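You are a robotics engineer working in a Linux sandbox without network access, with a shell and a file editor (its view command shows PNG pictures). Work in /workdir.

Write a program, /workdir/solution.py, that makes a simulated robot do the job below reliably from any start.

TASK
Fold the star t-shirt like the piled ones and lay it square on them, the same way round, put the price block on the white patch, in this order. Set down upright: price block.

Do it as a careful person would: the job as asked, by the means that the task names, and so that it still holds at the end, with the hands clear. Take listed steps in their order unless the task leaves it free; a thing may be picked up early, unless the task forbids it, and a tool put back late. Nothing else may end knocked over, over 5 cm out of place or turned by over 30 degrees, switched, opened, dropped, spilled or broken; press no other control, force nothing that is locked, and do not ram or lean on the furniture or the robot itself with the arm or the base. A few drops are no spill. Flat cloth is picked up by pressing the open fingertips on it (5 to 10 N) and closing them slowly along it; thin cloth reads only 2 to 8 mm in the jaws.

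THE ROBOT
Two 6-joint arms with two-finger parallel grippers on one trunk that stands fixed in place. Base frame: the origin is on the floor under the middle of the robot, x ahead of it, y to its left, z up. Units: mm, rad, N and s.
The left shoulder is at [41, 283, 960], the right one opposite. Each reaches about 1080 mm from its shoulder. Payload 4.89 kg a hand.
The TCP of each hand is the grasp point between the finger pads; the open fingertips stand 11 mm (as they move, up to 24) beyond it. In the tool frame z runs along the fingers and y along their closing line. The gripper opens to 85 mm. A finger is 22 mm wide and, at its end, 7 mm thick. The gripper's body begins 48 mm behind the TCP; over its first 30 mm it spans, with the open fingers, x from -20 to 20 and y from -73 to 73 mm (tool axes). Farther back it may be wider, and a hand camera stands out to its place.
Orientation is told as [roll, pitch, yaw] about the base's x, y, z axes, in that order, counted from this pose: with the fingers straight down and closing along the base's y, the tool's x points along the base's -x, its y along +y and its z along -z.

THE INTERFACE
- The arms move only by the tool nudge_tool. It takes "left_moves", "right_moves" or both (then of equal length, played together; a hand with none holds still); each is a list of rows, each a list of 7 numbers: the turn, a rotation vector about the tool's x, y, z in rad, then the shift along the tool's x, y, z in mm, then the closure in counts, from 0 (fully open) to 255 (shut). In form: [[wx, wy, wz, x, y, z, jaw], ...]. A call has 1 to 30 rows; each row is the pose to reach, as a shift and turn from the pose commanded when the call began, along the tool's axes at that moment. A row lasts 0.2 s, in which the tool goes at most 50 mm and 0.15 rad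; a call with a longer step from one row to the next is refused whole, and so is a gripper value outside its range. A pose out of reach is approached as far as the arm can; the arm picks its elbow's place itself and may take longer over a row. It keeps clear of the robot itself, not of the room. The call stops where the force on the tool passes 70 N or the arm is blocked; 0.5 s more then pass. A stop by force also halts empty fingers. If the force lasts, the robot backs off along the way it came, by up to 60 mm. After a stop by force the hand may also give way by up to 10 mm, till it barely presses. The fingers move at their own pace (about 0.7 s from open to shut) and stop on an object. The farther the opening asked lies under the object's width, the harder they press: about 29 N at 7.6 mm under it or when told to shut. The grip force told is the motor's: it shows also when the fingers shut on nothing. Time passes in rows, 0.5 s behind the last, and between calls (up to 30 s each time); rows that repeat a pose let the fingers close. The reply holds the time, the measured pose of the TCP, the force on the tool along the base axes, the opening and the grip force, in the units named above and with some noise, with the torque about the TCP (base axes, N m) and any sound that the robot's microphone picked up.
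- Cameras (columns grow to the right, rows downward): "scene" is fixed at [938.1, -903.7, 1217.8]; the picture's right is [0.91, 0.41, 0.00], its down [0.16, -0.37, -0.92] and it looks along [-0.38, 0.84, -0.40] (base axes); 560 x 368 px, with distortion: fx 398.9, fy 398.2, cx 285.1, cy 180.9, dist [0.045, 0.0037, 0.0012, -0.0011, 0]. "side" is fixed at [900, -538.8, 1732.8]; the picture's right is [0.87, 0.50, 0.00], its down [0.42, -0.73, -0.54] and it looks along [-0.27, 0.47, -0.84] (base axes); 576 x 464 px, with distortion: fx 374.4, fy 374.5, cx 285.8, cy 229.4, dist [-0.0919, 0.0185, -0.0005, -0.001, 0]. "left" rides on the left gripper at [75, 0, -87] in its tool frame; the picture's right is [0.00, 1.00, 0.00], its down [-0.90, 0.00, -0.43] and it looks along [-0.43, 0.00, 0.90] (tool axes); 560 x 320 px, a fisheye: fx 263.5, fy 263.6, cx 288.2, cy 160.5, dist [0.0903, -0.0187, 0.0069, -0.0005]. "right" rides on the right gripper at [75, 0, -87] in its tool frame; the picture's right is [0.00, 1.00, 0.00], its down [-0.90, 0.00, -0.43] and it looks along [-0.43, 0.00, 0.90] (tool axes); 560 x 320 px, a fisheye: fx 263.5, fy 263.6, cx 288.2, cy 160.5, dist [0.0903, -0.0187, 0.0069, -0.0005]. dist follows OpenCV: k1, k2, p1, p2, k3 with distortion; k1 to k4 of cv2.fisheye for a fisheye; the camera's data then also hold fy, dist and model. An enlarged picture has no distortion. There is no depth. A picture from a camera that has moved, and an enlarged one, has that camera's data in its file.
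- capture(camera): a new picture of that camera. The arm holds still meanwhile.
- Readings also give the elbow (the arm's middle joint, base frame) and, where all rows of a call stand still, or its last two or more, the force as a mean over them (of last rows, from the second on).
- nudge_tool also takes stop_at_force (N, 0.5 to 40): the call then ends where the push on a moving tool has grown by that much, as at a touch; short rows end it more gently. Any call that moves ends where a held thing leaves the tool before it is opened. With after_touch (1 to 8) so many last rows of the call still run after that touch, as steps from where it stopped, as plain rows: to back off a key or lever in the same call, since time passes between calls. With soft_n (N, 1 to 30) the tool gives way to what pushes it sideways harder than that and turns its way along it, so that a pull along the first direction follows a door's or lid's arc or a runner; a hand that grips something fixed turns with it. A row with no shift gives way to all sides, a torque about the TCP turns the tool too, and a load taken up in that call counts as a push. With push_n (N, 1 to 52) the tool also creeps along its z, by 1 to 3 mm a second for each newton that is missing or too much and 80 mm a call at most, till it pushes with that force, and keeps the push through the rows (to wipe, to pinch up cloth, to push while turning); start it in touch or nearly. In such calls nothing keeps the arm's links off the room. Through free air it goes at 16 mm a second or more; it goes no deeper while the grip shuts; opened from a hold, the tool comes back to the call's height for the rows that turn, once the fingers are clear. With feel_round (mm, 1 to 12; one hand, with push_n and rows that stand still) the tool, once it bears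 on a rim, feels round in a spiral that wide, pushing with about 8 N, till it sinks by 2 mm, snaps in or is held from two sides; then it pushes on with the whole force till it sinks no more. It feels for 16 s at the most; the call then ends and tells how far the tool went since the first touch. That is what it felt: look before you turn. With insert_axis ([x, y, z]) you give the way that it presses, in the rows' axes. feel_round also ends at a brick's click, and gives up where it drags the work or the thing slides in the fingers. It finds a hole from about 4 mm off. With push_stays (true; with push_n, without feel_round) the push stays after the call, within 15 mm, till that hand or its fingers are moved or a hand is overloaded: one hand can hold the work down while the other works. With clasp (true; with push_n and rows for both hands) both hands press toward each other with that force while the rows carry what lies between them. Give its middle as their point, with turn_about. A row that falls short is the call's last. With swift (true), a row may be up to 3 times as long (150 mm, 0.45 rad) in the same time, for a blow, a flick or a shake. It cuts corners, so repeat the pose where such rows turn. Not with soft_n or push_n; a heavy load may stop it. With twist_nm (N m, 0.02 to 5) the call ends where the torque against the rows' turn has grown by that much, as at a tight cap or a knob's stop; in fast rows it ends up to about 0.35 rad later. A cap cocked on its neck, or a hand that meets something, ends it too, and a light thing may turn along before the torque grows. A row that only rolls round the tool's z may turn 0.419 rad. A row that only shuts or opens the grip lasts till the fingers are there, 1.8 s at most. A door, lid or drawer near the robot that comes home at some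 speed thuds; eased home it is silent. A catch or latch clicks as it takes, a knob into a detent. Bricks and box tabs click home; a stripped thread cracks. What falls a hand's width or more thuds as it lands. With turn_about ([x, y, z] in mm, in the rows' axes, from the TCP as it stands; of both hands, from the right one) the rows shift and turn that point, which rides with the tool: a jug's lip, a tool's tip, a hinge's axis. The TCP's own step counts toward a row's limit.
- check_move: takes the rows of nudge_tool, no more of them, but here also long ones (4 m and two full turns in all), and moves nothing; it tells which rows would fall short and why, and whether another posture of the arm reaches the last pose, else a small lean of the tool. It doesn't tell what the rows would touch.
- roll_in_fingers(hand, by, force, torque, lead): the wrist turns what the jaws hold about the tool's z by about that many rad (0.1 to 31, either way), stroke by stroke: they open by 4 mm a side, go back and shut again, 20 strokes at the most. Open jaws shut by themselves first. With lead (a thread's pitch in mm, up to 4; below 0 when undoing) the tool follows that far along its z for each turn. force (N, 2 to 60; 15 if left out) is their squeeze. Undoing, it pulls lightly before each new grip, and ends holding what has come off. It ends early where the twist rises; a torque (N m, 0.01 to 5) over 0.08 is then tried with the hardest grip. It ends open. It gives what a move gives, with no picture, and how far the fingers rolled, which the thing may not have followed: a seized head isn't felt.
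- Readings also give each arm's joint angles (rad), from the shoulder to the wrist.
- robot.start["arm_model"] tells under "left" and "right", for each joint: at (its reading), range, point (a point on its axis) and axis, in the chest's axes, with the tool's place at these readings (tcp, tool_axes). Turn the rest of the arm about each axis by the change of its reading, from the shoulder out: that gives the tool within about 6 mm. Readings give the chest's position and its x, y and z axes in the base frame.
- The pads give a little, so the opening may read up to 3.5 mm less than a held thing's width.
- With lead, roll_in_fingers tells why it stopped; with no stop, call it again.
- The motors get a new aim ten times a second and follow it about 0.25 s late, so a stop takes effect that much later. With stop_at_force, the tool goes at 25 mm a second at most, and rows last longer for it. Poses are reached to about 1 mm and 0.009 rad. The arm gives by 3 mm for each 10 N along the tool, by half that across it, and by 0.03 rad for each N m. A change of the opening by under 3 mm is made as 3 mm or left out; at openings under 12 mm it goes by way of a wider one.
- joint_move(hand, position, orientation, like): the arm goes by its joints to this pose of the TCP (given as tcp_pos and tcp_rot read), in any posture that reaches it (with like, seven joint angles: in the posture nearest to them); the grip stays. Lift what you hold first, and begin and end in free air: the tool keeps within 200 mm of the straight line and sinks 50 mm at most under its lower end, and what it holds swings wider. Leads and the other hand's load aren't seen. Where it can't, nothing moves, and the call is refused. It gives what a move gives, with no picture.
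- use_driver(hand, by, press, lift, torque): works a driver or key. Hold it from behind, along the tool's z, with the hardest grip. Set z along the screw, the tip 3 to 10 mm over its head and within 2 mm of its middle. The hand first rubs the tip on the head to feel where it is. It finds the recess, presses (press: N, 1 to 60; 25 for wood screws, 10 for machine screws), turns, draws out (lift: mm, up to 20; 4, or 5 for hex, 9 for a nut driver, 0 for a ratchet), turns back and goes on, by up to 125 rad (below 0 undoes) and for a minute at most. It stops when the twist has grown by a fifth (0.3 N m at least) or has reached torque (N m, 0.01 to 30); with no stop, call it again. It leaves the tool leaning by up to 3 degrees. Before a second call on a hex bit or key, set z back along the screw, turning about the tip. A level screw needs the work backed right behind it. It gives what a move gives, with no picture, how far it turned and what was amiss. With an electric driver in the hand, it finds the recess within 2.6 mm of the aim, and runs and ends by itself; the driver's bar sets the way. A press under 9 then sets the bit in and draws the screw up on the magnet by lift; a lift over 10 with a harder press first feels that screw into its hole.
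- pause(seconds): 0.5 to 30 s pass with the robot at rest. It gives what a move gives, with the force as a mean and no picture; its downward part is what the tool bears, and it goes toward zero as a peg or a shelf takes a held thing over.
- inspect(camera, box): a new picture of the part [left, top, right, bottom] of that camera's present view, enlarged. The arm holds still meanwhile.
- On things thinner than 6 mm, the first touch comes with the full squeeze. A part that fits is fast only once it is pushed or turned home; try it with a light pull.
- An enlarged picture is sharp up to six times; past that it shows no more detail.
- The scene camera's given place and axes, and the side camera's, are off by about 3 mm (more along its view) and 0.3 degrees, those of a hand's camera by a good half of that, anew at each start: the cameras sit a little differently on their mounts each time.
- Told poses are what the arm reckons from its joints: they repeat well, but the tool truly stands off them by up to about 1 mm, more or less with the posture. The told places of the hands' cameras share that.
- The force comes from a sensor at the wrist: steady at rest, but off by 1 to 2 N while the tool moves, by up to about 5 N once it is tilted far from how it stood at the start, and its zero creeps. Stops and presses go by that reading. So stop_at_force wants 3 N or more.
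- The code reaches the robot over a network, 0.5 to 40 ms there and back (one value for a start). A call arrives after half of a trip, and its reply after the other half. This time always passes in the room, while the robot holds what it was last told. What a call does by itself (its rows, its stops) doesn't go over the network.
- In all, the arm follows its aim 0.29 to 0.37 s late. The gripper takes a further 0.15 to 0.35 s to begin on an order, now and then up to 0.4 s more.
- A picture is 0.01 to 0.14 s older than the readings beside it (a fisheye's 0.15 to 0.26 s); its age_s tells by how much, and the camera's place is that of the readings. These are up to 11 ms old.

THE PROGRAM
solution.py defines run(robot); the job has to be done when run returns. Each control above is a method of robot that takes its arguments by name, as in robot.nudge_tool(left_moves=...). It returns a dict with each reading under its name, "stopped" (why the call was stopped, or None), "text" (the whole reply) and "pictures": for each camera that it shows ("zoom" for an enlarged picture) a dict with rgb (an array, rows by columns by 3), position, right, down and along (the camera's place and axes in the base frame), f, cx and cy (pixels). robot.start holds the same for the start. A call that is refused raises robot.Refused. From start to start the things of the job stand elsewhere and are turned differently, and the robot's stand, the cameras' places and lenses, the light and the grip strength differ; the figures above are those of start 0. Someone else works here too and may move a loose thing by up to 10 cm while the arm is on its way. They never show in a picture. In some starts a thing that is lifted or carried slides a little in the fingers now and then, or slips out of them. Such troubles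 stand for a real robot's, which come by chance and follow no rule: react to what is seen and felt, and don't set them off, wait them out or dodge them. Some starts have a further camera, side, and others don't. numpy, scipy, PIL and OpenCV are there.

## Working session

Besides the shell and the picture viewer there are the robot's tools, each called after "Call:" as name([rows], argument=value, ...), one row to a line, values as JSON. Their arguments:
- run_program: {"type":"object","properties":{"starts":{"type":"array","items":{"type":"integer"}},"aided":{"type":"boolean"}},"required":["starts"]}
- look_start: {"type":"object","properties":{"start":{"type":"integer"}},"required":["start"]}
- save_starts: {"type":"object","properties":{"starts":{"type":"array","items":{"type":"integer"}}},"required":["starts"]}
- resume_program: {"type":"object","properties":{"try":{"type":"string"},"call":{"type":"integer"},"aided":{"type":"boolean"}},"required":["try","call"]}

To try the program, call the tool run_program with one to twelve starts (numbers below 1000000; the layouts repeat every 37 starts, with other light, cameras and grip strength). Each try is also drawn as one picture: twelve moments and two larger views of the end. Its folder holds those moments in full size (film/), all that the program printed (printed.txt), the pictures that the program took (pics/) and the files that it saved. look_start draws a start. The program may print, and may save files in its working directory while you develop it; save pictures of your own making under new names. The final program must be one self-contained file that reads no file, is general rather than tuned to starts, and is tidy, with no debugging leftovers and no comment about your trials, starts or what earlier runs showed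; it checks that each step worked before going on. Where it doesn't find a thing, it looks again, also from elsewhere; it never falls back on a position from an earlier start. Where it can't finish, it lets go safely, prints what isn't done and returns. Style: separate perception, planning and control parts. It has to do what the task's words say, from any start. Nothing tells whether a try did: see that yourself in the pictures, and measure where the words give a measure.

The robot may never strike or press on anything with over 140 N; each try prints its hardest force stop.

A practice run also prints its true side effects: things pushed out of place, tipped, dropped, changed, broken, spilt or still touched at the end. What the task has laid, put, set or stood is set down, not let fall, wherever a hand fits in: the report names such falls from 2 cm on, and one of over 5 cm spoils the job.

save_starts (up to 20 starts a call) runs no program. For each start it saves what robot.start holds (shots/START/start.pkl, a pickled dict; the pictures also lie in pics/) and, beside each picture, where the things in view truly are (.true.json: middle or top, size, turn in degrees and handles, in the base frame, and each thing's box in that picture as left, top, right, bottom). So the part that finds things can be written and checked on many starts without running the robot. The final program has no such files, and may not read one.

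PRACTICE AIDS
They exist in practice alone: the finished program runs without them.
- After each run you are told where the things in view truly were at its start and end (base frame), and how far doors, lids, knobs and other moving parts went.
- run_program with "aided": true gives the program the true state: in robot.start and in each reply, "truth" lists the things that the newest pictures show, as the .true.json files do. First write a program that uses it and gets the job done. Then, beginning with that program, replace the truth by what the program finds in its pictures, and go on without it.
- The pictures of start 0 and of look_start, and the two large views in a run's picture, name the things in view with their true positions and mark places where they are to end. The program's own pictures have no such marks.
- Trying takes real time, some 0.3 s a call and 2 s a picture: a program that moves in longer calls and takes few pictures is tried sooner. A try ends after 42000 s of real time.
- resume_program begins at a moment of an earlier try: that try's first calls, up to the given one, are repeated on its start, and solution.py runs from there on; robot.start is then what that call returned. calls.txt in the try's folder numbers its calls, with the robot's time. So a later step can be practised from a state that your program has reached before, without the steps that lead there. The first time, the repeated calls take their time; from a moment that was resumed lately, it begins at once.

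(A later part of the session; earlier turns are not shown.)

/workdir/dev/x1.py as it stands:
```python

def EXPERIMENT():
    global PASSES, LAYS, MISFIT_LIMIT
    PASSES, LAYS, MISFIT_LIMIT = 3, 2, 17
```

```bash
cd /workdir; ls; ls dev; wc -l dev/f*.py dev/z_dev.py dev/x1.py; cat dev/f1_geom.py
```

```text
__pycache__
dev
pics
runs
shots
solution.py
start0
tmp
a1.py
a2.py
a3.py
a4.py
a5.py
a6.py
a7.py
a8.py
base0.py
build.sh
clear.py
d_dev.py
e1.py
e2.py
e3.py
e4.py
e5.py
edges.json
f1_geom.py
f2_see.py
f3_plan.py
f4_rig.py
f5_job.py
fake.py
fake2.py
fake_sil.py
grid.py
h.py
h2.py
kin0.py
lib.py
old1
old2
p1_geom.py
p2_cam.py
p3_top.py
p4_rig.py
p5_hang.py
p6_things.py
sheet.py
sum.sh
tops.py
util.py
x1.py
x2.py
z_dev.py
  160 dev/f1_geom.py
  296 dev/f2_see.py
  300 dev/f3_plan.py
  161 dev/f4_rig.py
  424 dev/f5_job.py
   78 dev/fake.py
   65 dev/fake2.py
   17 dev/fake_sil.py
   88 dev/z_dev.py
    4 dev/x1.py
 1593 total
"""Folds the star t-shirt onto the pile, then sets the price block on the white patch.

The tub is slid aside to make room. The shirt is passed from hand to hand by its lowest tips till
the hands hold two opposite corners, laid down askew, taken by a shoulder and the hem corner below
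it, and spread chest up. It is doubled at the waist, pinched on the line of one side fold, and laid
on the pile in a to-and-fro stroke that turns both sides under. The tub then goes back.

Lengths are in mm and angles in rad. A bearing is an angle about the vertical, from the base's x.
"""
import cv2
import numpy as np
from scipy import ndimage, optimize
from scipy.spatial.transform import Rotation

HANDS = ("left", "right")
OTHER = {"left": "right", "right": "left"}
SIDE = {"left": 1, "right": -1}
UP = np.array([0.0, 0.0, 1.0])
FINGERS_DOWN = np.diag([-1.0, 1.0, -1.0])
JAW_WIDTH, PAD_HALF_WIDTH = 85.0, 11.0
CAMERA_IN_TOOL, CAMERA_SLANT = np.array([75.0, 0.0, -87.0]), 0.445

# Sizes of the things, along u and v of their frames, and their heights.
BOARD_SIZE, PATCH_SIZE, BLOCK_SIZE, TUB_SIZE = np.array([[335, 240], [45, 80], [26, 52], [217, 267]])
BOARD_HEIGHT, BLOCK_HEIGHT, TUB_HEIGHT = 8.0, 30.0, 80.0
PATCH_TO_BOARD, PATCH_TO_PILE = 137.0, 170.0

# The shirt's frame lies midway between the collar's tips, with u towards the collar.
# Half of its outline runs from the middle of the neck round to the middle of the hem.
HALF_OUTLINE = [(-13, 0), (-10, 28), (0, 54), (-15, 73), (-25, 100), (-51, 155), (-68, 185), (-113, 253),
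                (-198, 201), (-187, 163), (-440, 159), (-440, 0)]
SHOULDER, ARMPIT, HEM = 4, 9, 11
SHIRT_LENGTH, SHIRT_HALF_WIDTH, STAR_DEPTH, STAR_RADIUS = 440.0, 160.0, 161.0, 57.0


class Trouble(Exception):
    """A step did not work out."""


# --------------------------------------------------------------------------
# Geometry
# --------------------------------------------------------------------------

def unit(v):
    return np.asarray(v, float) / (np.linalg.norm(v) + 1e-12)


def dist(a, b):
    return float(np.linalg.norm(np.subtract(a, b)))


def turn(vector):
    """Rotation matrix of a rotation vector."""
    return cv2.Rodrigues(np.asarray(vector, float))[0]


def rotvec(matrix):
    return Rotation.from_matrix(matrix).as_rotvec()


def wrap(angle, period=2 * np.pi):
    return (angle + period / 2) % period - period / 2


def bearing(v):
    return float(np.arctan2(v[1], v[0]))


def heading(angle):
    return np.array([np.cos(angle), np.sin(angle), 0.0])


def at_height(p, z):
    return np.array([p[0], p[1], z], float)


def tool_frame(direction, tilt=0.0):
    """Fingers leaning by tilt towards the bearing direction, with the jaws closing level across it."""
    return turn(UP * direction) @ turn([0, -tilt, 0]) @ FINGERS_DOWN


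def tip_reach(gap):
    """How far the fingertips stand beyond the TCP at an opening."""
    return 11.0 + 13.0 * (1 - (gap / JAW_WIDTH) ** 1.7)


class Frame:
    """A level frame: u runs along its bearing, v to the left of that, z up."""

    def __init__(self, origin, angle):
        self.origin, self.angle = np.array(origin, float), float(angle)
        self.u, self.v = heading(angle), heading(angle + np.pi / 2)

    def point(self, u, v, z=0.0):
        return self.origin + u * self.u + v * self.v + z * UP

    def local(self, p):
        d = np.asarray(p, float) - self.origin
        return np.stack([d @ self.u, d @ self.v], -1)

    def at(self, u, v, angle=0.0):
        """The frame with its origin at (u, v) of this one, turned by angle."""
        return Frame(self.point(u, v), self.angle + angle)

    def under(self, p, angle=0.0):
        return self.at(*self.local(p), angle)

    def beyond(self, p, size):
        """How far points lie outside a rectangle of that size about the origin; below zero inside it."""
        return (np.abs(self.local(p)) - size / 2).max(-1)


class Kinematics:
    """One arm's joints, to tell beforehand whether a pose can be reached."""

    JOINTS = [0, 1, 3, 4, 5, 6]

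    def __init__(self, model, chest):
        self.rest = np.array(model["at"])[self.JOINTS]
        self.limits = np.array(model["range"])[self.JOINTS] + [0.08, -0.08]
        self.limits[2, 0] = 0.25  # the elbow stays a little bent
        self.points = np.array(model["point"])[self.JOINTS] + chest
        self.axes = np.array([unit(a) for a in model["axis"]])[self.JOINTS]
        self.tcp = np.array(model["tcp"]) + chest
        self.tool = Rotation.from_matrix(np.array(model["tool_axes"]).T).as_matrix()
        self.base = self.points[0]

    def forward(self, q):
        rot, shift, points, axes = np.eye(3), np.zeros(3), [], []
        for point, axis, angle in zip(self.points, self.axes, q - self.rest):
            points.append(rot @ point + shift)
            axes.append(rot @ axis)
            step = turn(axis * angle)
            shift = rot @ (point - step @ point) + shift
            rot = rot @ step
        return rot @ self.tcp + shift, rot @ self.tool, np.array(points), np.array(axes)

    def solve(self, p, rot):
        """Joint angles for a pose, or None."""
        q = self.rest.copy()
        for _ in range(40):
            now, now_rot, points, axes = self.forward(q)
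            error = np.r_[(p - now) / 300, cv2.Rodrigues(rot @ now_rot.T)[0].ravel()]
            if np.abs(error).max() < 2e-3:
                return q
            jac = np.vstack([np.cross(axes, now - points).T / 300, axes.T])
            step = jac.T @ np.linalg.solve(jac @ jac.T + 1e-3 * np.eye(6), error)
            q = np.clip(q + step * min(1, 0.5 / np.abs(step).max()), *self.limits.T)
        return None

    def reaches(self, p, rot):
        """Whether a pose can be reached with a little to spare."""
        return self.solve(p + 6 * heading(self.outward(p)), rot) is not None

    def outward(self, p):
        """Bearing from the arm's base to a point."""
        return bearing(p - self.base)

    def radius(self, p):
        return np.linalg.norm((p - self.base)[..., :2], axis=-1)
```

```bash
cd /workdir; cat dev/f2_see.py
```

```text
# --------------------------------------------------------------------------
# Perception
# --------------------------------------------------------------------------

BLUE, DEEP_BLUE = 0.15, 0.22


def project(pic, points):
    """Pixels (column, row) of points in a hand camera's picture, fisheye or enlarged."""
    d = np.asarray(points, float) - pic["position"]
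    x, y, z = d @ pic["right"], d @ pic["down"], d @ pic["along"]
    if pic.get("model") == "fisheye":
        r = np.hypot(x, y) + 1e-9
        t = np.minimum(np.arctan2(r, z), 1.5)
        scale = t * np.polyval([*pic["dist"][::-1], 1], t**2) / r
    else:
        scale = 1 / np.maximum(z, 1e-3)
    pixels = np.stack([pic["cx"] + pic["f"] * x * scale, pic["cy"] + pic.get("fy", pic["f"]) * y * scale], -1)
    return np.clip(pixels, -1e4, 1e4)


def ray(pic, pixel):
    """The direction through a pixel of a fisheye picture."""
    lens = np.array([[pic["f"], 0, pic["cx"]], [0, pic["fy"], pic["cy"]], [0, 0, 1]])
    x, y = cv2.fisheye.undistortPoints(np.array([[pixel]], float), lens, np.array(pic["dist"], float)).ravel()
    return unit(np.array([x, y, 1]) @ [pic["right"], pic["down"], pic["along"]])


def triangulate(pics, directions):
    """Where rays from the pictures' cameras meet, or None if they pass each other."""
    across = [np.eye(3) - np.outer(d, d) for d in directions]
    point = np.linalg.solve(sum(across), sum(m @ pic["position"] for m, pic in zip(across, pics)))
    miss = max(np.linalg.norm(m @ (point - pic["position"])) for m, pic in zip(across, pics))
    return point if miss < 15 else None


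def blueness(rgb):
    rgb = cv2.GaussianBlur(rgb.astype(np.float32), (0, 0), 1.0)
    return (rgb[..., 2] - rgb[..., 0]) / (rgb[..., 2] + rgb[..., 0] + 20)


def largest(mask, structure=None):
    """The largest connected part of a mask."""
    labels, count = ndimage.label(mask, structure)
    return labels == np.bincount(labels.ravel())[1:].argmax() + 1 if count else mask


def resample(line, step=3.0):
    """Evenly spaced points along a line of complex points."""
    run = np.r_[0, np.cumsum(np.abs(np.diff(line)))]
    at = np.arange(0, run[-1], step)
    return np.interp(at, run, line.real) + 1j * np.interp(at, run, line.imag)


def outline(first, last):
    """A stretch of the shirt's outline between two corners; those on its right side count below zero."""
    half = np.array([complex(*p) for p in HALF_OUTLINE])
    return resample(np.r_[half[:0:-1].conj(), half][HEM + first:HEM + last + 1])


class TopView:
    """A picture redrawn to scale at the height z of a frame; rows run along its u, columns along its v."""

    def __init__(self, pic, frame, u_range, v_range, z=0.0, step=1.5):
        self.frame, self.step = frame, step
        self.u, self.v = np.meshgrid(np.arange(*u_range, step), np.arange(*v_range, step), indexing="ij")
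        self.points = frame.point(self.u[..., None], self.v[..., None])
        pixels = project(pic, self.points + z * UP).astype(np.float32)
        self.rgb = cv2.remap(pic["rgb"], pixels[..., 0], pixels[..., 1], cv2.INTER_LINEAR)
        self.seen = ((pixels >= 0) & (pixels <= np.array(pic["rgb"].shape[1::-1]) - 1)).all(-1)

    def sample(self, image, points):
        """An image's values at complex points (u + iv)."""
        cells = [(points.real - self.u[0, 0]) / self.step, (points.imag - self.v[0, 0]) / self.step]
        return ndimage.map_coordinates(image, cells, order=1, mode="nearest")


class Silhouette:
    """The largest stretch of blue cloth in a top view, or in a part of it."""

    def __init__(self, view, within=True):
        blue = ndimage.binary_opening((blueness(view.rgb) > BLUE) & within, iterations=2)
        self.view, self.mask = view, ndimage.binary_fill_holes(largest(blue))
        self.area = self.mask.sum() * view.step**2
        inner, outer = (ndimage.distance_transform_edt(m) for m in (self.mask, ~self.mask))
        self.depth = ndimage.gaussian_filter(inner - outer, 0.8) * view.step

    def middle(self):
        return self.view.points[self.mask].mean(0)

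    def rim(self):
        """The boundary as complex points (u + iv), anticlockwise."""
        if self.area < 2000:
            raise Trouble("no shirt is in view")
        cells = cv2.findContours(self.mask.astype(np.uint8), cv2.RETR_EXTERNAL, cv2.CHAIN_APPROX_NONE)[0][0][:, 0]
        rim = ndimage.gaussian_filter1d((self.view.u + 1j * self.view.v)[cells[:, 1], cells[:, 0]], 1.5, mode="wrap")
        return resample(rim if np.sum((rim.conj() * np.roll(rim, -1)).imag) > 0 else rim[::-1])

    def rim_in(self, frame):
        rim = self.rim()[:, None]
        return frame.local(self.view.frame.point(rim.real, rim.imag))

    def fit(self, shape, about):
        """The frame near the bearing about in which a stretch of outline lies best on the rim, and the share that does."""
        rim, middle = self.rim(), shape.mean()
        stretches = rim[(np.arange(len(rim))[:, None] + np.arange(len(shape))) % len(rim)]
        centres = stretches.mean(1)

        def gaps(x):
            return self.view.sample(self.depth, x[0] + 1j * x[1] + np.exp(1j * x[2]) * (shape - middle))

        guesses = np.stack([centres.real, centres.imag, np.angle(stretches @ (shape - middle).conj())])
        cost = np.minimum(np.abs(gaps(guesses[..., None])), 15).mean(1)
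        swing = np.abs(wrap(self.view.frame.angle + guesses[2] - about))
        cost[swing > max(0.5, swing.min())] = np.inf
        lows = np.flatnonzero(np.isfinite(cost) & (cost == ndimage.minimum_filter1d(cost, 9, mode="wrap")))
        best = min((optimize.least_squares(gaps, guesses[:, i], loss="cauchy", f_scale=2.5, x_scale=[1, 1, 0.01])
                    for i in lows[np.argsort(cost[lows])[:5]]), key=lambda fit: fit.cost)
        u, v, angle = best.x
        origin = u + 1j * v - np.exp(1j * angle) * middle
        return self.view.frame.at(origin.real, origin.imag, angle), np.mean(np.abs(best.fun) < 5)


def find_star(view, about):
    """The shirt's frame as told by the star on its chest, near the bearing about, or None."""
    tint, cells = blueness(view.rgb), view.u + 1j * view.v
    printed = np.clip((DEEP_BLUE - tint) / 0.14, 0, 1)
    on_cloth = ndimage.uniform_filter(printed, int(130 / view.step)) < 0.55
    core = np.where(on_cloth, ndimage.gaussian_filter(tint, 6 / view.step), 1)
    yellow = np.clip(core.min() + 0.2 - tint, 0, None) * (np.abs(cells - cells.flat[core.argmin()]) < 25)
    if core.min() > 0 or not yellow.any():
        return None
    middle = np.average(cells, weights=yellow)
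    weight = printed * (np.abs(cells - middle) < STAR_RADIUS - 9)
    five_points = np.sum(weight * (cells - middle)**5) / np.sum(weight * np.abs(cells - middle)**5)
    if abs(five_points) < 0.45:
        return None
    angle = about + wrap(view.frame.angle + np.angle(five_points) / 5 - about, 0.4 * np.pi)
    return view.frame.at(middle.real, middle.imag, angle - view.frame.angle).at(STAR_DEPTH, 0)


def lowest_tip(pics, top, floor, slant, step=4.0):
    """The lowest tip of the shirt that hangs from top, carved from level pictures, or None.

    A tip counts as lower by slant for each mm that it is nearer to the last camera."""
    across = np.arange(-180, 181, step)
    heights = np.arange(floor, top[2] - 120, step)
    grid = np.stack(np.meshgrid(top[0] + across, top[1] + across, heights, indexing="ij"), -1)
    cells = np.arange(grid.size // 3)
    for pic in pics:
        blue = blueness(pic["rgb"]) > DEEP_BLUE
        openings = cv2.GaussianBlur(pic["rgb"], (0, 0), 1.0).max(-1) < 35
        cloth = ndimage.binary_dilation(blue, iterations=30, mask=blue | openings)
        swaying = ndimage.maximum_filter1d(cloth, 9, axis=1)
        pixels = project(pic, grid.reshape(-1, 3)[cells])
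        cells = cells[ndimage.map_coordinates(swaying, pixels.T[::-1], order=0)]
    solid = np.zeros(grid.shape[:3], bool)
    solid.flat[cells] = True
    body = largest(solid, np.ones((3, 3, 3)))
    if body.sum() * step**3 < 2e4:
        return None
    points = grid[body]
    score = points[:, 2] + slant * points @ heading(bearing(top - pics[-1]["position"]))
    near = np.linalg.norm(points - points[score.argmin()], axis=1) < 50
    tip = np.average(points[near], 0, np.exp((score.min() - score[near]) / 2))
    return at_height(tip, points[np.linalg.norm(points - tip, axis=1) < 14, 2].min())


def against_ring(depth):
    inside, ring = depth > 0, (depth <= 0) & (depth > -9)
    return inside / inside.sum() - ring / ring.sum()


def along_outline(depth):
    line = np.exp(-(depth / 2.5)**2)
    return line / line.sum()


def find_rectangle(view, size, layers, least, rounding=0.0, within=True):
    """The frame of the rectangle that fits a top view best, or None if its score is under least.

    A layer is an image with a function that weighs its cells by their depth in the rectangle."""
    reach = int((np.hypot(*size) / 2 + 10) / view.step)
    span = np.arange(-reach, reach + 1) * view.step

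    def scores(angle):
        cells = (span[:, None] + 1j * span) * np.exp(-1j * angle)
        a, b = np.abs(cells.real) - size[0] / 2 + rounding, np.abs(cells.imag) - size[1] / 2 + rounding
        depth = rounding - np.hypot(np.maximum(a, 0), np.maximum(b, 0)) - np.minimum(np.maximum(a, b), 0)
        total = sum(cv2.filter2D(image.astype(np.float32), -1, weigh(depth), borderType=cv2.BORDER_REPLICATE)
                    for image, weigh in layers)
        return total * (view.seen & within)

    angle = 0.0
    for turns in np.linspace(-np.pi / 2, np.pi / 2, 40), np.linspace(-0.06, 0.06, 9):
        angle = max(angle + turns, key=lambda a: scores(a).max())
    score = scores(angle)
    best = score.argmax()
    return view.frame.at(view.u.flat[best], view.v.flat[best], angle) if score.max() > least else None


def find_patch(view):
    """The white patch's frame, or None."""
    white = np.log(view.rgb.min(-1) + 20.0) - np.abs(blueness(view.rgb))
    white[~view.seen] = np.median(white)
    return find_rectangle(view, PATCH_SIZE, [(white, against_ring)], 0.5)


def find_tub(view):
    """The frame of the tub, which is paler than the wood and whose rim shows as a thin white line, or None."""
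    white, tint = np.log(view.rgb.min(-1) + 20.0), blueness(view.rgb)
    thin = np.minimum((white - ndimage.grey_opening(white, int(11 / view.step) | 1)) / 0.1, 1)
    pale = np.clip((tint - np.percentile(tint[view.seen], 25)) / 0.06, 0, 1)
    seen = ndimage.binary_erosion(view.seen, iterations=4)
    return find_rectangle(view, TUB_SIZE, [(thin * seen, along_outline), (pale * seen, against_ring)], 0.6, 18)


def find_block(view):
    """The frame of the price block, whose top is redder than what is around it and sharply edged, or None."""
    light = np.log(cv2.GaussianBlur(view.rgb.astype(np.float32), (0, 0), 1.0 / view.step) + 10)
    warmth = light[..., 0] - light[..., 2]
    wood = np.median(warmth[warmth >= min(0.1, warmth.max())])
    on_board = ndimage.binary_fill_holes((warmth < 0.5 * wood) & view.seen)
    lit = light[..., 0] > ndimage.maximum_filter(light[..., 0], int(30 / view.step)) - 0.7
    redder = np.clip((warmth - wood * np.where(on_board, 0.2, 1)) / 0.12, 0, 1) * lit
    slope = np.linalg.norm(np.gradient(light, view.step, axis=(0, 1)), axis=0).max(-1)
    free = view.seen & ~ndimage.binary_fill_holes(blueness(view.rgb) > BLUE)
    layers = [(redder, against_ring), (np.minimum(slope / 0.03, 1), along_outline)]
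    return find_rectangle(view, BLOCK_SIZE, layers, 1.3, 2, ndimage.binary_erosion(free, iterations=int(20 / view.step)))


def find_edge(view):
    """The frame whose v axis is the last long straight edge as u grows, where the table begins, or None."""
    change = ndimage.gaussian_filter(np.log(view.rgb + 10.0), (3 / view.step, 6 / view.step, 0), order=(1, 0, 0))
    inside = ndimage.binary_erosion(view.seen, iterations=8, border_value=1)
    sharpness = np.linalg.norm(change, axis=-1) / view.step * inside
    middle, slopes = view.v[0].mean(), np.arange(-0.2, 0.2, 0.005)
    scores = np.array([np.percentile(view.sample(sharpness, view.u + slope * (view.v - middle) + 1j * view.v), 30, 1)
                       for slope in slopes])
    best = scores.max(0)
    peaks = np.flatnonzero((best == ndimage.maximum_filter1d(best, 21)) & (best > max(0.02, 0.5 * best.max())))
    if not peaks.size:
        return None
    return view.frame.at(view.u[peaks[-1], 0], middle, -np.arctan(slopes[scores[:, peaks[-1]].argmax()]))


def find_board(pics):
    """From two high pictures: the frame that points from the white patch to the star on the pile, and how
    much higher that star lies. None if they don't show both."""
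    directions = []
    for pic in pics:
        blue = blueness(pic["rgb"]) > BLUE
        print_on_cloth = largest(ndimage.binary_fill_holes(blue) & ~blue)
        if print_on_cloth.sum() < 50:
            return None
        directions.append(ray(pic, ndimage.center_of_mass(print_on_cloth)[::-1]))
    star = triangulate(pics, directions)
    if star is None:
        return None
    patches = [find_patch(TopView(pic, Frame(star - 40 * UP, 0), (-190, 190), (-190, 190), step=2.0)) for pic in pics]
    if None in patches:
        return None
    patch = triangulate(pics, [unit(p.origin - pic["position"]) for p, pic in zip(patches, pics)])
    if patch is None or not 10 < star[2] - patch[2] < 70 or not 80 < dist(star, patch) < 170:
        return None
    return Frame(patch, bearing(star - patch)), star[2] - patch[2]


def find_pile(view):
    """The pile's frame and size, and the frame of its top shirt, or None."""
    shirt = find_star(view, view.frame.angle)
    if shirt is None:
        return None
    rim = Silhouette(view).rim_in(shirt)
    return shirt.at(*(rim.max(0) + rim.min(0)) / 2), np.ptp(rim, axis=0), shirt


def find_waist_fold(rim):
    """From the doubled shirt's rim in its own frame: slope and u of the fold, or None if it is not evenly doubled."""
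    edge = rim[(rim[:, 0] < -185) & (np.abs(rim[:, 1]) < 110)]
    if len(edge) < 50 or rim[np.abs(rim[:, 1]) < 100, 0].max() > 25:
        return None
    slope, waist = np.polyfit(edge[:, 1], edge[:, 0], 1)
    return (slope, waist) if abs(slope) < 0.15 and abs(waist + SHIRT_LENGTH / 2) < 25 else None


def misfit(view, site):
    """By how much the top shirt sticks out past the pile or lies off the place of the one below it."""
    shirt = find_star(view, site.pile.angle)
    if shirt is None:
        return np.inf
    overhang = (np.abs(Silhouette(view).rim_in(site.pile)) - site.pile_size / 2).max()
    offsets = [site.pile_shirt.local(shirt.point(u, 0)) - [u, 0] for u in (0, -site.pile_size[0])]
    return max(overhang, np.abs(offsets).max())
```

```bash
cd /workdir; cat dev/f3_plan.py
```

```text
# --------------------------------------------------------------------------
# Planning. A waypoint is (TCP, orientation, opening); what it leaves out or gives as None is kept.
# A grip is (fingertips, orientation), and an arm leans outwards from it as far as its reach needs.
# --------------------------------------------------------------------------

HANG_HEIGHT = 620.0
SIDE_FOLD = -95.0
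FULL_REACH = 1078.0
SIDE_LEANS = [{"left": left, "right": right} for left, right in ((0, 0), (0.3, 0.2), (0.55, 0.35), (0.8, 0.5))]

# Where the hands take the two ends of the pinched side fold over the pile, as (v, z): out to the left
# while the loose side settles, then back to the right.
STROKE = {"left": [(0, 335), (170, 168), (68, 110), (-12, 55), (-80, 24)],
          "right": [(-37, 335), (132, 168), (60, 110), (-20, 55), (-72, 24)]}


class Site:
    """What stands where, as last seen."""

    def __init__(self):
        self.table = None  # on the near edge, abreast of the patch, with u onto the table
        self.table_end = None  # v of the table's left end
        self.patch = self.board_home = self.tub = self.tub_home = None
        self.pile = self.pile_size = self.pile_shirt = None  # at the height of the pile's top

    def tub_aside(self):
        """Where the tub is out of the way and still stands safely."""
        return self.table.at(np.clip(self.table.local(self.tub_home.origin)[0], 190, 260), self.table_end - 72)

    def board(self):
        """The frame on the table under the middle of the board that carries the pile and the patch."""
        return self.table.under(self.patch.point(PATCH_TO_BOARD, 0), self.patch.angle - self.table.angle)

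    def board_shift(self):
        """How far the board stands to the left of its place."""
        return (self.board().origin - self.board_home.origin) @ self.table.v

    def on_support(self, block):
        """The block's frame at the height of what it stands on."""
        support = self.patch if self.board().beyond(block.origin, BOARD_SIZE) < 0 else self.table
        return support.under(block.origin, block.angle - support.angle)

    def on_patch(self, block):
        corners = [block.point(a * BLOCK_SIZE[0] / 2, b * BLOCK_SIZE[1] / 2) for a in (-1, 1) for b in (-1, 1)]
        return self.patch.beyond(corners, PATCH_SIZE).max() < 1


def lean(arm, tip, rot, least=0.0, gap=0.0):
    """The waypoint for a grip."""
    axis = np.cross(heading(arm.outward(tip)), UP)
    for tilt in np.arange(least, 1.45, 0.05):
        leaning = turn(axis * tilt) @ rot
        if arm.reaches(tip - leaning[:, 2] * tip_reach(gap), leaning):
            return tip - leaning[:, 2] * tip_reach(gap), leaning, gap
    raise Trouble("a place is out of reach")


def least_tilt(arm, tip, direction, start=0.0):
    """The least tilt along a bearing, from start on, at which the fingers reach a point from above; or None."""
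    outwards = np.sign(np.cos(arm.outward(tip) - direction))
    for tilt in start + outwards * np.arange(0, 1.0, 0.05):
        rot = tool_frame(direction, tilt)
        if all(arm.reaches(tip + UP * z - rot[:, 2] * 22, rot) for z in (0, 60)):
            return tilt
    return None


def view_from_above(arm, points, direction, steepest=1.5):
    """The waypoint from which the hand's camera sees the points, as steeply as the reach allows."""
    ahead, aside = heading(direction), heading(direction + np.pi / 2)
    for slope in np.arange(steepest, 0.5, -0.08):
        for distance in range(300, 700, 20):
            camera = points.mean(0) - distance * (ahead * np.cos(slope) - UP * np.sin(slope))
            angles = np.arctan2((points - camera) @ ahead, camera[2] - points[:, 2])
            if np.ptp(angles) < 0.68 and np.abs((points - camera) @ aside).max() < distance:
                break
        rot = tool_frame(direction, angles.max() - 0.1 - CAMERA_SLANT)
        if arm.reaches(camera - rot @ CAMERA_IN_TOOL + 8 * UP, rot):
            return camera - rot @ CAMERA_IN_TOOL, rot, JAW_WIDTH
    raise Trouble("a view is out of reach")


def view_from_beside(point, direction):
    """The waypoint from which the hand's camera looks level at a point."""
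    rot = tool_frame(direction, np.pi / 2 - CAMERA_SLANT)
    return point - 300 * heading(direction) - rot @ CAMERA_IN_TOOL, rot, JAW_WIDTH


def parking(arms, table, hand):
    tip = table.point(0, 640 if hand == "left" else -20, 230)
    return lean(arms[hand], tip, tool_frame(table.angle), gap=JAW_WIDTH)


def hanging_place(arms, table):
    """The frame on the table over which both arms can best get at a hanging shirt."""
    def cost(place):
        radii = [arm.radius(place.origin) for arm in arms.values()]
        return dist(place.origin, table.point(170, 300)) + 5 * (max(690 - min(radii), 0) + max(max(radii) - 950, 0))

    return min((table.at(u, v) for u in range(130, 420, 10) for v in range(0, 400, 10)), key=cost)


def abreast(frame, u, z, width, rots=None):
    """Grips on both sides of a frame's u axis."""
    return {h: (frame.point(u, SIDE[h] * width / 2, z), rots[h] if rots else tool_frame(frame.angle)) for h in HANDS}


def way_through(arms, steps):
    """Both hands' waypoints for steps of (grips, least lean)."""
    return {h: [lean(arms[h], *grips[h], least) for grips, least in steps] for h in HANDS}


def in_reach(arms, grips):
    if any(arms[h].radius(tip) > 1065 for h, (tip, _) in grips.items()):
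        return False
    try:
        return bool(way_through(arms, [(grips, 0.6)]))
    except Trouble:
        return False


def ways_apart(arms, table, choices):
    """Ways for hands that work close together, for choices of (steps of grips, how far each hand leans to its side)."""
    for steps, leans in choices:
        if any(arms[h].radius(grips[h][0]) > FULL_REACH for grips in steps for h in HANDS):
            continue
        rolls = {h: turn(table.u * -SIDE[h] * leans[h]) for h in HANDS}
        try:
            yield {h: [lean(arms[h], grips[h][0], rolls[h] @ grips[h][1]) for grips in steps] for h in HANDS}
        except Trouble:
            continue


def askew_lay(arms, table, place, width):
    """Two ways that draw the shirt, held by opposite corners, over the table's edge and onto the table.

    A left arm that would end over the shirt leans to its side, so that the right one gets at the shoulder."""
    aside = np.clip((560 - table.local(arms["left"].base)[1]) / 250, 0, 0.7)
    frames = [(u - 100 * angle, table.at(u, 375, -angle)) for u in range(310, 200, -10) for angle in np.arange(0, 0.4, 0.05)]
    for _, frame in sorted(frames, key=lambda item: -item[0]):
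        rots = {"left": turn(-aside * frame.u) @ tool_frame(frame.angle), "right": tool_frame(frame.angle)}
        if in_reach(arms, abreast(frame, 0, 25, width, rots)):
            level = abreast(table.at(table.local(place.origin)[0], 355), 0, 390, width - 50)
            return (way_through(arms, [(level, 0.8), (abreast(frame, -335, 355, width - 30), 0.4)]),
                    way_through(arms, [(abreast(frame, -325, 290, width), 0.3), (abreast(frame, -85, 70, width, rots), 0.2),
                                       (abreast(frame, 0, 25, width, rots), 0.2)]))
    raise Trouble("the table is out of reach")


def flat_lay(arms, table, grips):
    """Two ways that lift the shirt by one side and draw it out flat towards the table's edge."""
    rots = {"left": tool_frame(table.angle), "right": tool_frame(table.angle + np.pi / 2)}
    lane, width, held = table.at(0, 395), 368, dist(grips["left"][0], grips["right"][0]) - 4
    far = next((u for u in range(380, 200, -10) if in_reach(arms, abreast(lane, u, 380, width + 12, rots))), 200)
    raised = {h: (at_height(tip, table.origin[2] + 150), rot) for h, (tip, rot) in grips.items()}
    return (way_through(arms, [(raised, 0.2), (abreast(lane, far - 60, 400, held, rots), 0.5),
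                               (abreast(lane, far, 400, width, rots), 0.6)]),
            way_through(arms, [(abreast(lane, u, z, width, rots), least)
                               for u, z, least in ((far, 370, 0.6), (100, 70, 0.4), (20, 22, 0.2))]))


class Pinch:
    """Fingers that close on cloth at a point, from an opening span, across the bearing direction.

    The finger to the right of that bearing runs lower by drop. The hand tilts along the bearing by tilt at
    least, and further the way of the sign of apart where the other hand is in its way."""

    def __init__(self, point, direction, span, drop=0.0, tilt=0.0, apart=0):
        self.point, self.direction, self.span, self.drop = point, direction, span, drop
        self.least, self.tilt, self.apart = tilt, tilt, apart

    def settle(self, arm, more=0.0):
        """Chooses the tilt; returns whether the point can be reached."""
        self.tilt = least_tilt(arm, self.point, self.direction, self.least + more * self.apart)
        return self.tilt is not None

    def waypoint(self, lift=0.0, share=1.0):
        gap = self.span * share
        rot = turn(heading(self.direction) * self.drop / (max(gap, 14) + 7)) @ tool_frame(self.direction, self.tilt)
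        lift += 0.8 * PAD_HALF_WIDTH * abs(rot[2, 0])
        return self.point + UP * lift - rot[:, 2] * tip_reach(gap), rot, gap


def waist_pinches(table, shirt, rim):
    """Where to take the spread shirt at both ends of the line that halves it."""
    waist = -216
    across = rim[np.abs(rim[:, 0] - waist) < 10, 1]
    hem = rim[np.abs(rim[:, 1]) < 60, 0].min()
    if abs(hem + SHIRT_LENGTH) > 45 or across.max() < SHIRT_HALF_WIDTH - 30 or across.min() > SIDE_FOLD - 10:
        raise Trouble("the shirt does not lie flat")
    near = max(across.min(), -SHIRT_HALF_WIDTH) + 16
    near += max(16 - table.local(shirt.point(waist, near))[0], 0)
    far = min(across.max(), SHIRT_HALF_WIDTH) - 17
    direction = shirt.angle + np.pi / 2
    return {"left": Pinch(shirt.point(waist, far, 3), direction, 32),
            "right": Pinch(shirt.point(waist, near, 3), direction, 32, apart=1)}


def side_pinches(shirt, waist, shoulder=-26):
    """Where to take the doubled shirt at both ends of its right side fold; its waist fold lies at u = waist there."""
    return {"left": Pinch(shirt.point(waist + 20, SIDE_FOLD, 5), shirt.angle, 34, tilt=0.3, apart=1),
            "right": Pinch(shirt.point(shoulder, SIDE_FOLD, 5), shirt.angle + 0.55, 42, drop=2.5, apart=-1)}


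def half_lay(arms, table, shirt, pinches, shift):
    """Ways that lift the shirt at its waist and lay it down doubled, chest up, where it can be pinched again."""
    ends = {h: shirt.local(pinch.point) for h, pinch in pinches.items()}
    middle, width = (ends["left"] + ends["right"]) / 2, dist(ends["left"], ends["right"]) + 6
    start = shirt.at(*middle)

    def grips(frame, u, z, tilted=0.0):
        return abreast(frame, u, z, width, {h: tool_frame(frame.angle + np.pi / 2, pinches[h].tilt * tilted) for h in HANDS})

    def choices():
        options = [(v, angle, leans) for v in (440, 410, 480, 520, 560) if v >= 380 + shift
                   for angle in (0, -0.15, 0.15, 0.3, 0.45) for leans in SIDE_LEANS]
        for v, angle, leans in sorted(options, key=lambda o: abs(o[0] - 440) / 150 + 2 * abs(o[1]) + o[2]["left"]):
            fold = table.at(178, v, angle - np.pi / 2)
            next_pinches = side_pinches(fold.at(SHIRT_LENGTH / 2, 15), -SHIRT_LENGTH / 2)
            if all(pinch.settle(arms[h]) for h, pinch in next_pinches.items()):
                goal = fold.at(0, middle[1])
                yield [grips(start, 0, 60, 1.0), grips(start, 60, 250, 0.5), grips(goal, 280, 255),
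                       grips(goal, 265, 215), grips(goal, 95, 60), grips(goal, 0, 20)], leans

    return ways_apart(arms, table, choices())


def pile_lay(arms, site, shirt, pinches, waist):
    """Choices of ways that lift the doubled shirt by its side fold, and of ways that take it onto the pile."""
    left, right = pinches["left"], pinches["right"]
    half = (dist(left.point, right.point) + 5) / 2
    start = shirt.under((left.point + right.point) / 2)
    goal = site.pile.at(shirt.local(start.origin)[0] - waist / 2 + 3, 0)
    twist, high = right.direction - shirt.angle, goal.origin[2] - start.origin[2] + 365
    stroke = np.array([STROKE[h] for h in HANDS], float).swapaxes(0, 1)

    def grips(frame, spots, share=0.0, back=0.0):
        """Both ends at their (v, z), with the hands that share of the way from their first tilts to their last."""
        return {"left": (frame.point(-half, *spots[0]), tool_frame(frame.angle, left.tilt * (1 - share) + back * share)),
                "right": (frame.point(half, *spots[1]),
                          tool_frame(frame.angle + twist * (1 - 0.7 * share), right.tilt * (1 - share)))}

    def carry(back):
        first, last, swing = start.point(0, 110), goal.point(0, stroke[0, 1, 0]), wrap(goal.angle - start.angle)
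        steps = [grips(start.under(first + s * (last - first), s * swing), [(0, high)] * 2, s, back) for s in np.arange(1, 7) / 6]
        return steps + [grips(goal, spots, 1.0, back) for spots in stroke]

    rise = [grips(start, [spot] * 2) for spot in ((0, 90), (70, 220), (110, high - 30))]
    back = min(least_tilt(arms["left"], goal.point(-half, stroke[-1, 0, 0]), goal.angle, 0.3) or 0.7, 0.7)
    choices = (back, 0, 0.3), (0.3, 0.2, 0.3), (0.15, 0.35, 0.3), (0, 0.55, 0.4), (0, 0.8, 0.5)
    return (ways_apart(arms, site.table, ((rise, leans) for leans in SIDE_LEANS)),
            ways_apart(arms, site.table, ((carry(tilt), dict(zip(HANDS, leans))) for tilt, *leans in choices)))


def needed_shift(arm, site):
    """How far to the left of its place the board has to stand for the left arm to reach the stroke's end."""
    corner = site.board_home.point(PATCH_TO_PILE - PATCH_TO_BOARD - 92, STROKE["left"][-1][0] - 5)
    return next((shift for shift in (0, 40, 60, 80) if arm.radius(corner + shift * site.table.v) < 1056), 100)


def board_push(arm, board, distance):
    """The waypoints of shut fingers just off the table, before and after they push the board to the left by that much."""
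    side = np.sign(distance)
    rot, touch = tool_frame(board.angle + side * np.pi / 2, 0.2), -side * (BOARD_SIZE[1] / 2 + PAD_HALF_WIDTH)
    tips = [board.point(15, v, 3) for v in (touch - 16 * side, touch + distance)]
    rot = lean(arm, max(tips, key=arm.radius) + 20 * UP, rot)[1]
    return [(tip - rot[:, 2] * tip_reach(0), rot, 0) for tip in tips]


def wall_grips(arm, tubs):
    """The poses in which the fingers straddle the right wall of the tub, for its places."""
    walls = [tub.point(0, -TUB_SIZE[1] / 2, TUB_HEIGHT - 8) for tub in tubs]
    tilts = [least_tilt(arm, wall - 22 * UP, tub.angle) for wall, tub in zip(walls, tubs)]
    if None in tilts:
        raise Trouble("the tub is out of reach")
    return [(wall, tool_frame(tub.angle, max(tilts) + 0.1)) for wall, tub in zip(walls, tubs)]


def pick_up_pinch(arms, site, shirt, near):
    """The hand and the pinch that take a lying shirt well inside its silhouette, as near to a point as can be."""
    view = shirt.view
    free = ((shirt.depth > 15) & (view.u > 25) & (np.abs(site.tub.beyond(view.points, TUB_SIZE)) > 50)
            & (site.board().beyond(view.points, BOARD_SIZE) > 45))
    for hand in HANDS:
        points = view.points[free & (arms[hand].radius(view.points) < 1030)]
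        if len(points):
            point = points[np.linalg.norm(points - near, axis=1).argmin()]
            return hand, Pinch(point + 12 * UP, arms[hand].outward(point), 40)
    raise Trouble("the shirt lies where no hand can take it")


def block_grip(arm, block, near):
    """The pose in which the fingers take the block across its width, with the hand's bearing near that one."""
    direction = near + wrap(block.angle + np.pi / 2 - near, np.pi)
    p, rot = block.point(0, 0, BLOCK_HEIGHT - 3), tool_frame(direction)
    if not arm.reaches(p, rot):
        raise Trouble("the price block is out of reach")
    return p, rot
```

```bash
cd /workdir; cat dev/f4_rig.py
```

```text
# --------------------------------------------------------------------------
# Control
# --------------------------------------------------------------------------

class Rig:
    """The two arms and their cameras."""

    def __init__(self, robot):
        self.robot, self.state = robot, robot.start
        chest = np.array(robot.start["chest position"], float)
        self.arms = {h: Kinematics(robot.start["arm_model"][h], chest) for h in HANDS}
        self.aim = {h: self.measured(h) for h in HANDS}
        self.opening = {h: min(self.gap(h), JAW_WIDTH) for h in HANDS}

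    def measured(self, hand):
        rot = Rotation.from_euler("xyz", self.state[hand + "_tcp_rot"]).as_matrix()
        return np.array(self.state[hand + "_tcp_pos"], float), rot @ FINGERS_DOWN

    def tip(self, hand):
        p, rot = self.aim[hand]
        return p + rot[:, 2] * tip_reach(self.opening[hand])

    def gap(self, hand):
        return self.state[hand + "_finger_gap"]

    def holds(self, hand):
        return self.opening[hand] < 1 and self.gap(hand) > 0.8

    def _call(self, control, **arguments):
        try:
            reply = getattr(self.robot, control)(**arguments)
        except self.robot.Refused as refusal:
            raise Trouble(f"the robot refused a call: {refusal}") from refusal
        if "left_tcp_pos" in reply:
            self.state = reply
        return reply

    def _rows(self, paths):
        moves = {}
        for hand, path in paths.items():
            origin, axes = self.aim[hand]
            moves[hand + "_moves"] = [[*map(float, rotvec(axes.T @ rot)), *map(float, axes.T @ (p - origin)),
                                       int(round(255 * (1 - gap / JAW_WIDTH)))] for p, rot, gap in path]
        return moves

    def route(self, ways, speed=240.0, rest=0):
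        """One pose a row through the waypoints of one or both hands, which pass them together."""
        now = {h: (*self.aim[h], self.opening[h]) for h in ways}
        paths = {h: [] for h in ways}
        for k in range(max(map(len, ways.values()))):
            ahead = {}
            for hand, way in ways.items():
                goal = (*way[min(k, len(way) - 1)], None, None)
                ahead[hand] = tuple(old if new is None else new for old, new in zip(now[hand], goal))
            spins = {h: rotvec(now[h][1].T @ ahead[h][1]) for h in ways}
            count = int(np.ceil(max(max(dist(now[h][0], ahead[h][0]) / (0.2 * speed),
                                        np.linalg.norm(spins[h]) / 0.145, 1) for h in ways)))
            for hand in ways:
                (p, rot, gap), (q, _, new_gap) = now[hand], ahead[hand]
                for s in np.arange(1, count + 1) / count:
                    paths[hand].append((p + s * (q - p), rot @ turn(s * spins[hand]), gap + s * (new_gap - gap)))
                now[hand] = paths[hand][-1]
        return {h: path + path[-1:] * rest for h, path in paths.items()}

    def play(self, paths, **options):
        """Runs the rows. With stop_at_force, returns whether a touch ended them."""
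        for first in range(0, max(map(len, paths.values())), 30):
            parts = {h: path[first:first + 30] for h, path in paths.items()}
            reply = self._call("nudge_tool", **self._rows(parts), **options)
            stopped, short = reply["stopped"], "short" in reply["text"]
            for hand, part in parts.items():
                p, rot, gap = part[-1]
                self.aim[hand] = self.measured(hand) if stopped or short or options else (p, rot)
                self.opening[hand] = min(self.gap(hand), JAW_WIDTH) if stopped and self.gap(hand) > 30 else gap
            if stopped and "stop_at_force" in options:
                return True
            if stopped or any(dist(self.aim[h][0], part[-1][0]) > 45 for h, part in parts.items()):
                raise Trouble(f"a move ended early: {stopped or 'a pose is out of reach'}")
        return False

    def move(self, ways, speed=240.0, rest=0, **options):
        return self.play(self.route(ways, speed, rest), **options)

    def carry(self, ways, speed=200.0, rest=0):
        """A move with something in each moving hand, which has to be there still at its end."""
        self.move(ways, speed, rest)
        if not all(map(self.holds, ways)):
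            raise Trouble("the load slipped out of a hand")

    def shut(self, hand):
        """Shuts the fingers and waits till they are there."""
        self.move({hand: [(None, None, 0)]}, rest=1)
        if self.gap(hand) > 3:
            self.move({hand: [(None, None, 0)]})

    def is_clear(self, ways):
        """Whether the arms can go these ways without getting in each other's."""
        paths = self.route(ways)
        count = max(map(len, paths.values()))
        picks = np.linspace(count - 1, 0, min(count, 30)).round().astype(int)[::-1]
        rows = self._rows({h: [path[k] for k in picks] for h, path in paths.items()})
        return "short" not in self._call("check_move", **rows)["text"]

    def first_clear(self, choices):
        for ways in choices:
            if self.is_clear(ways):
                return ways
        raise Trouble("the arms find no clear way")

    def feel_height(self, hand, point):
        """The height of the surface a little below a point."""
        p, rot, gap = lean(self.arms[hand], point, tool_frame(self.arms[hand].outward(point)), gap=30.0)
        self.move({hand: [(p + 80 * UP, rot, gap), (p,)]})
        touched = self.move({hand: [(p - 45 * UP,)]}, 15, stop_at_force=4)
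        height = self.tip(hand)[2] - PAD_HALF_WIDTH * abs(rot[2, 0]) - 1
        self.move({hand: [(p + 80 * UP,)]})
        if not touched:
            raise Trouble("the table is not to be felt")
        return height

    def pinch(self, pinches):
        """Presses the open fingertips on cloth, closes them along it and eases it up. Returns whether each hand has some."""
        for more in (0, 0.25, 0.5, 0.7, 0.9):
            if not all(pinch.settle(self.arms[h], more) for h, pinch in pinches.items()):
                raise Trouble("the cloth is out of reach")
            if self.is_clear({h: [pinch.waypoint(70), pinch.waypoint()] for h, pinch in pinches.items()}):
                break
        self.move({h: [pinch.waypoint(70)] for h, pinch in pinches.items()})
        self.move({h: [pinch.waypoint(13), pinch.waypoint()] for h, pinch in pinches.items()})
        paths = {}
        for hand, pinch in pinches.items():
            closing = [pinch.waypoint(share=share) for share in (1, 1, 0.8, 0.6, 0.42, 0, 0, 0, 0)]
            paths[hand] = [(self.aim[hand][0] + p - closing[0][0], rot, gap) for p, rot, gap in closing]
        self.play(paths, push_n=7)
        try:
            self.carry({h: [(self.aim[h][0] + 24 * UP,)] for h in pinches}, 30, rest=1)
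        except Trouble:
            return False
        return True

    def let_go(self, hands, gap):
        """Opens the hands, draws them back along their fingers and raises them."""
        ways = {}
        for hand in hands:
            p, rot = self.aim[hand]
            above = lean(self.arms[hand], p - rot[:, 2] * 11 + UP * 100, rot, gap=gap)
            ways[hand] = [(p + UP * 0.5, None, gap), (p,), (p + UP * 0.5,), (p - rot[:, 2] * 35,), above]
        self.move(ways, speed=150)

    def capture(self, hand):
        return self._call("capture", camera=hand)["pictures"][hand]

    def enlarge(self, hand, points):
        """An enlarged picture of the part of the hand camera's view that holds these points."""
        whole = self.capture(hand)
        pixels, size = project(whole, points), np.array(whole["rgb"].shape[1::-1])
        low = np.clip(pixels.min(0) - 25, 0, size - 30)
        high = np.clip(pixels.max(0) + 25, low + 30, size)
        return self._call("inspect", camera=hand, box=[int(x) for x in (*low, *high)])["pictures"]["zoom"]
```

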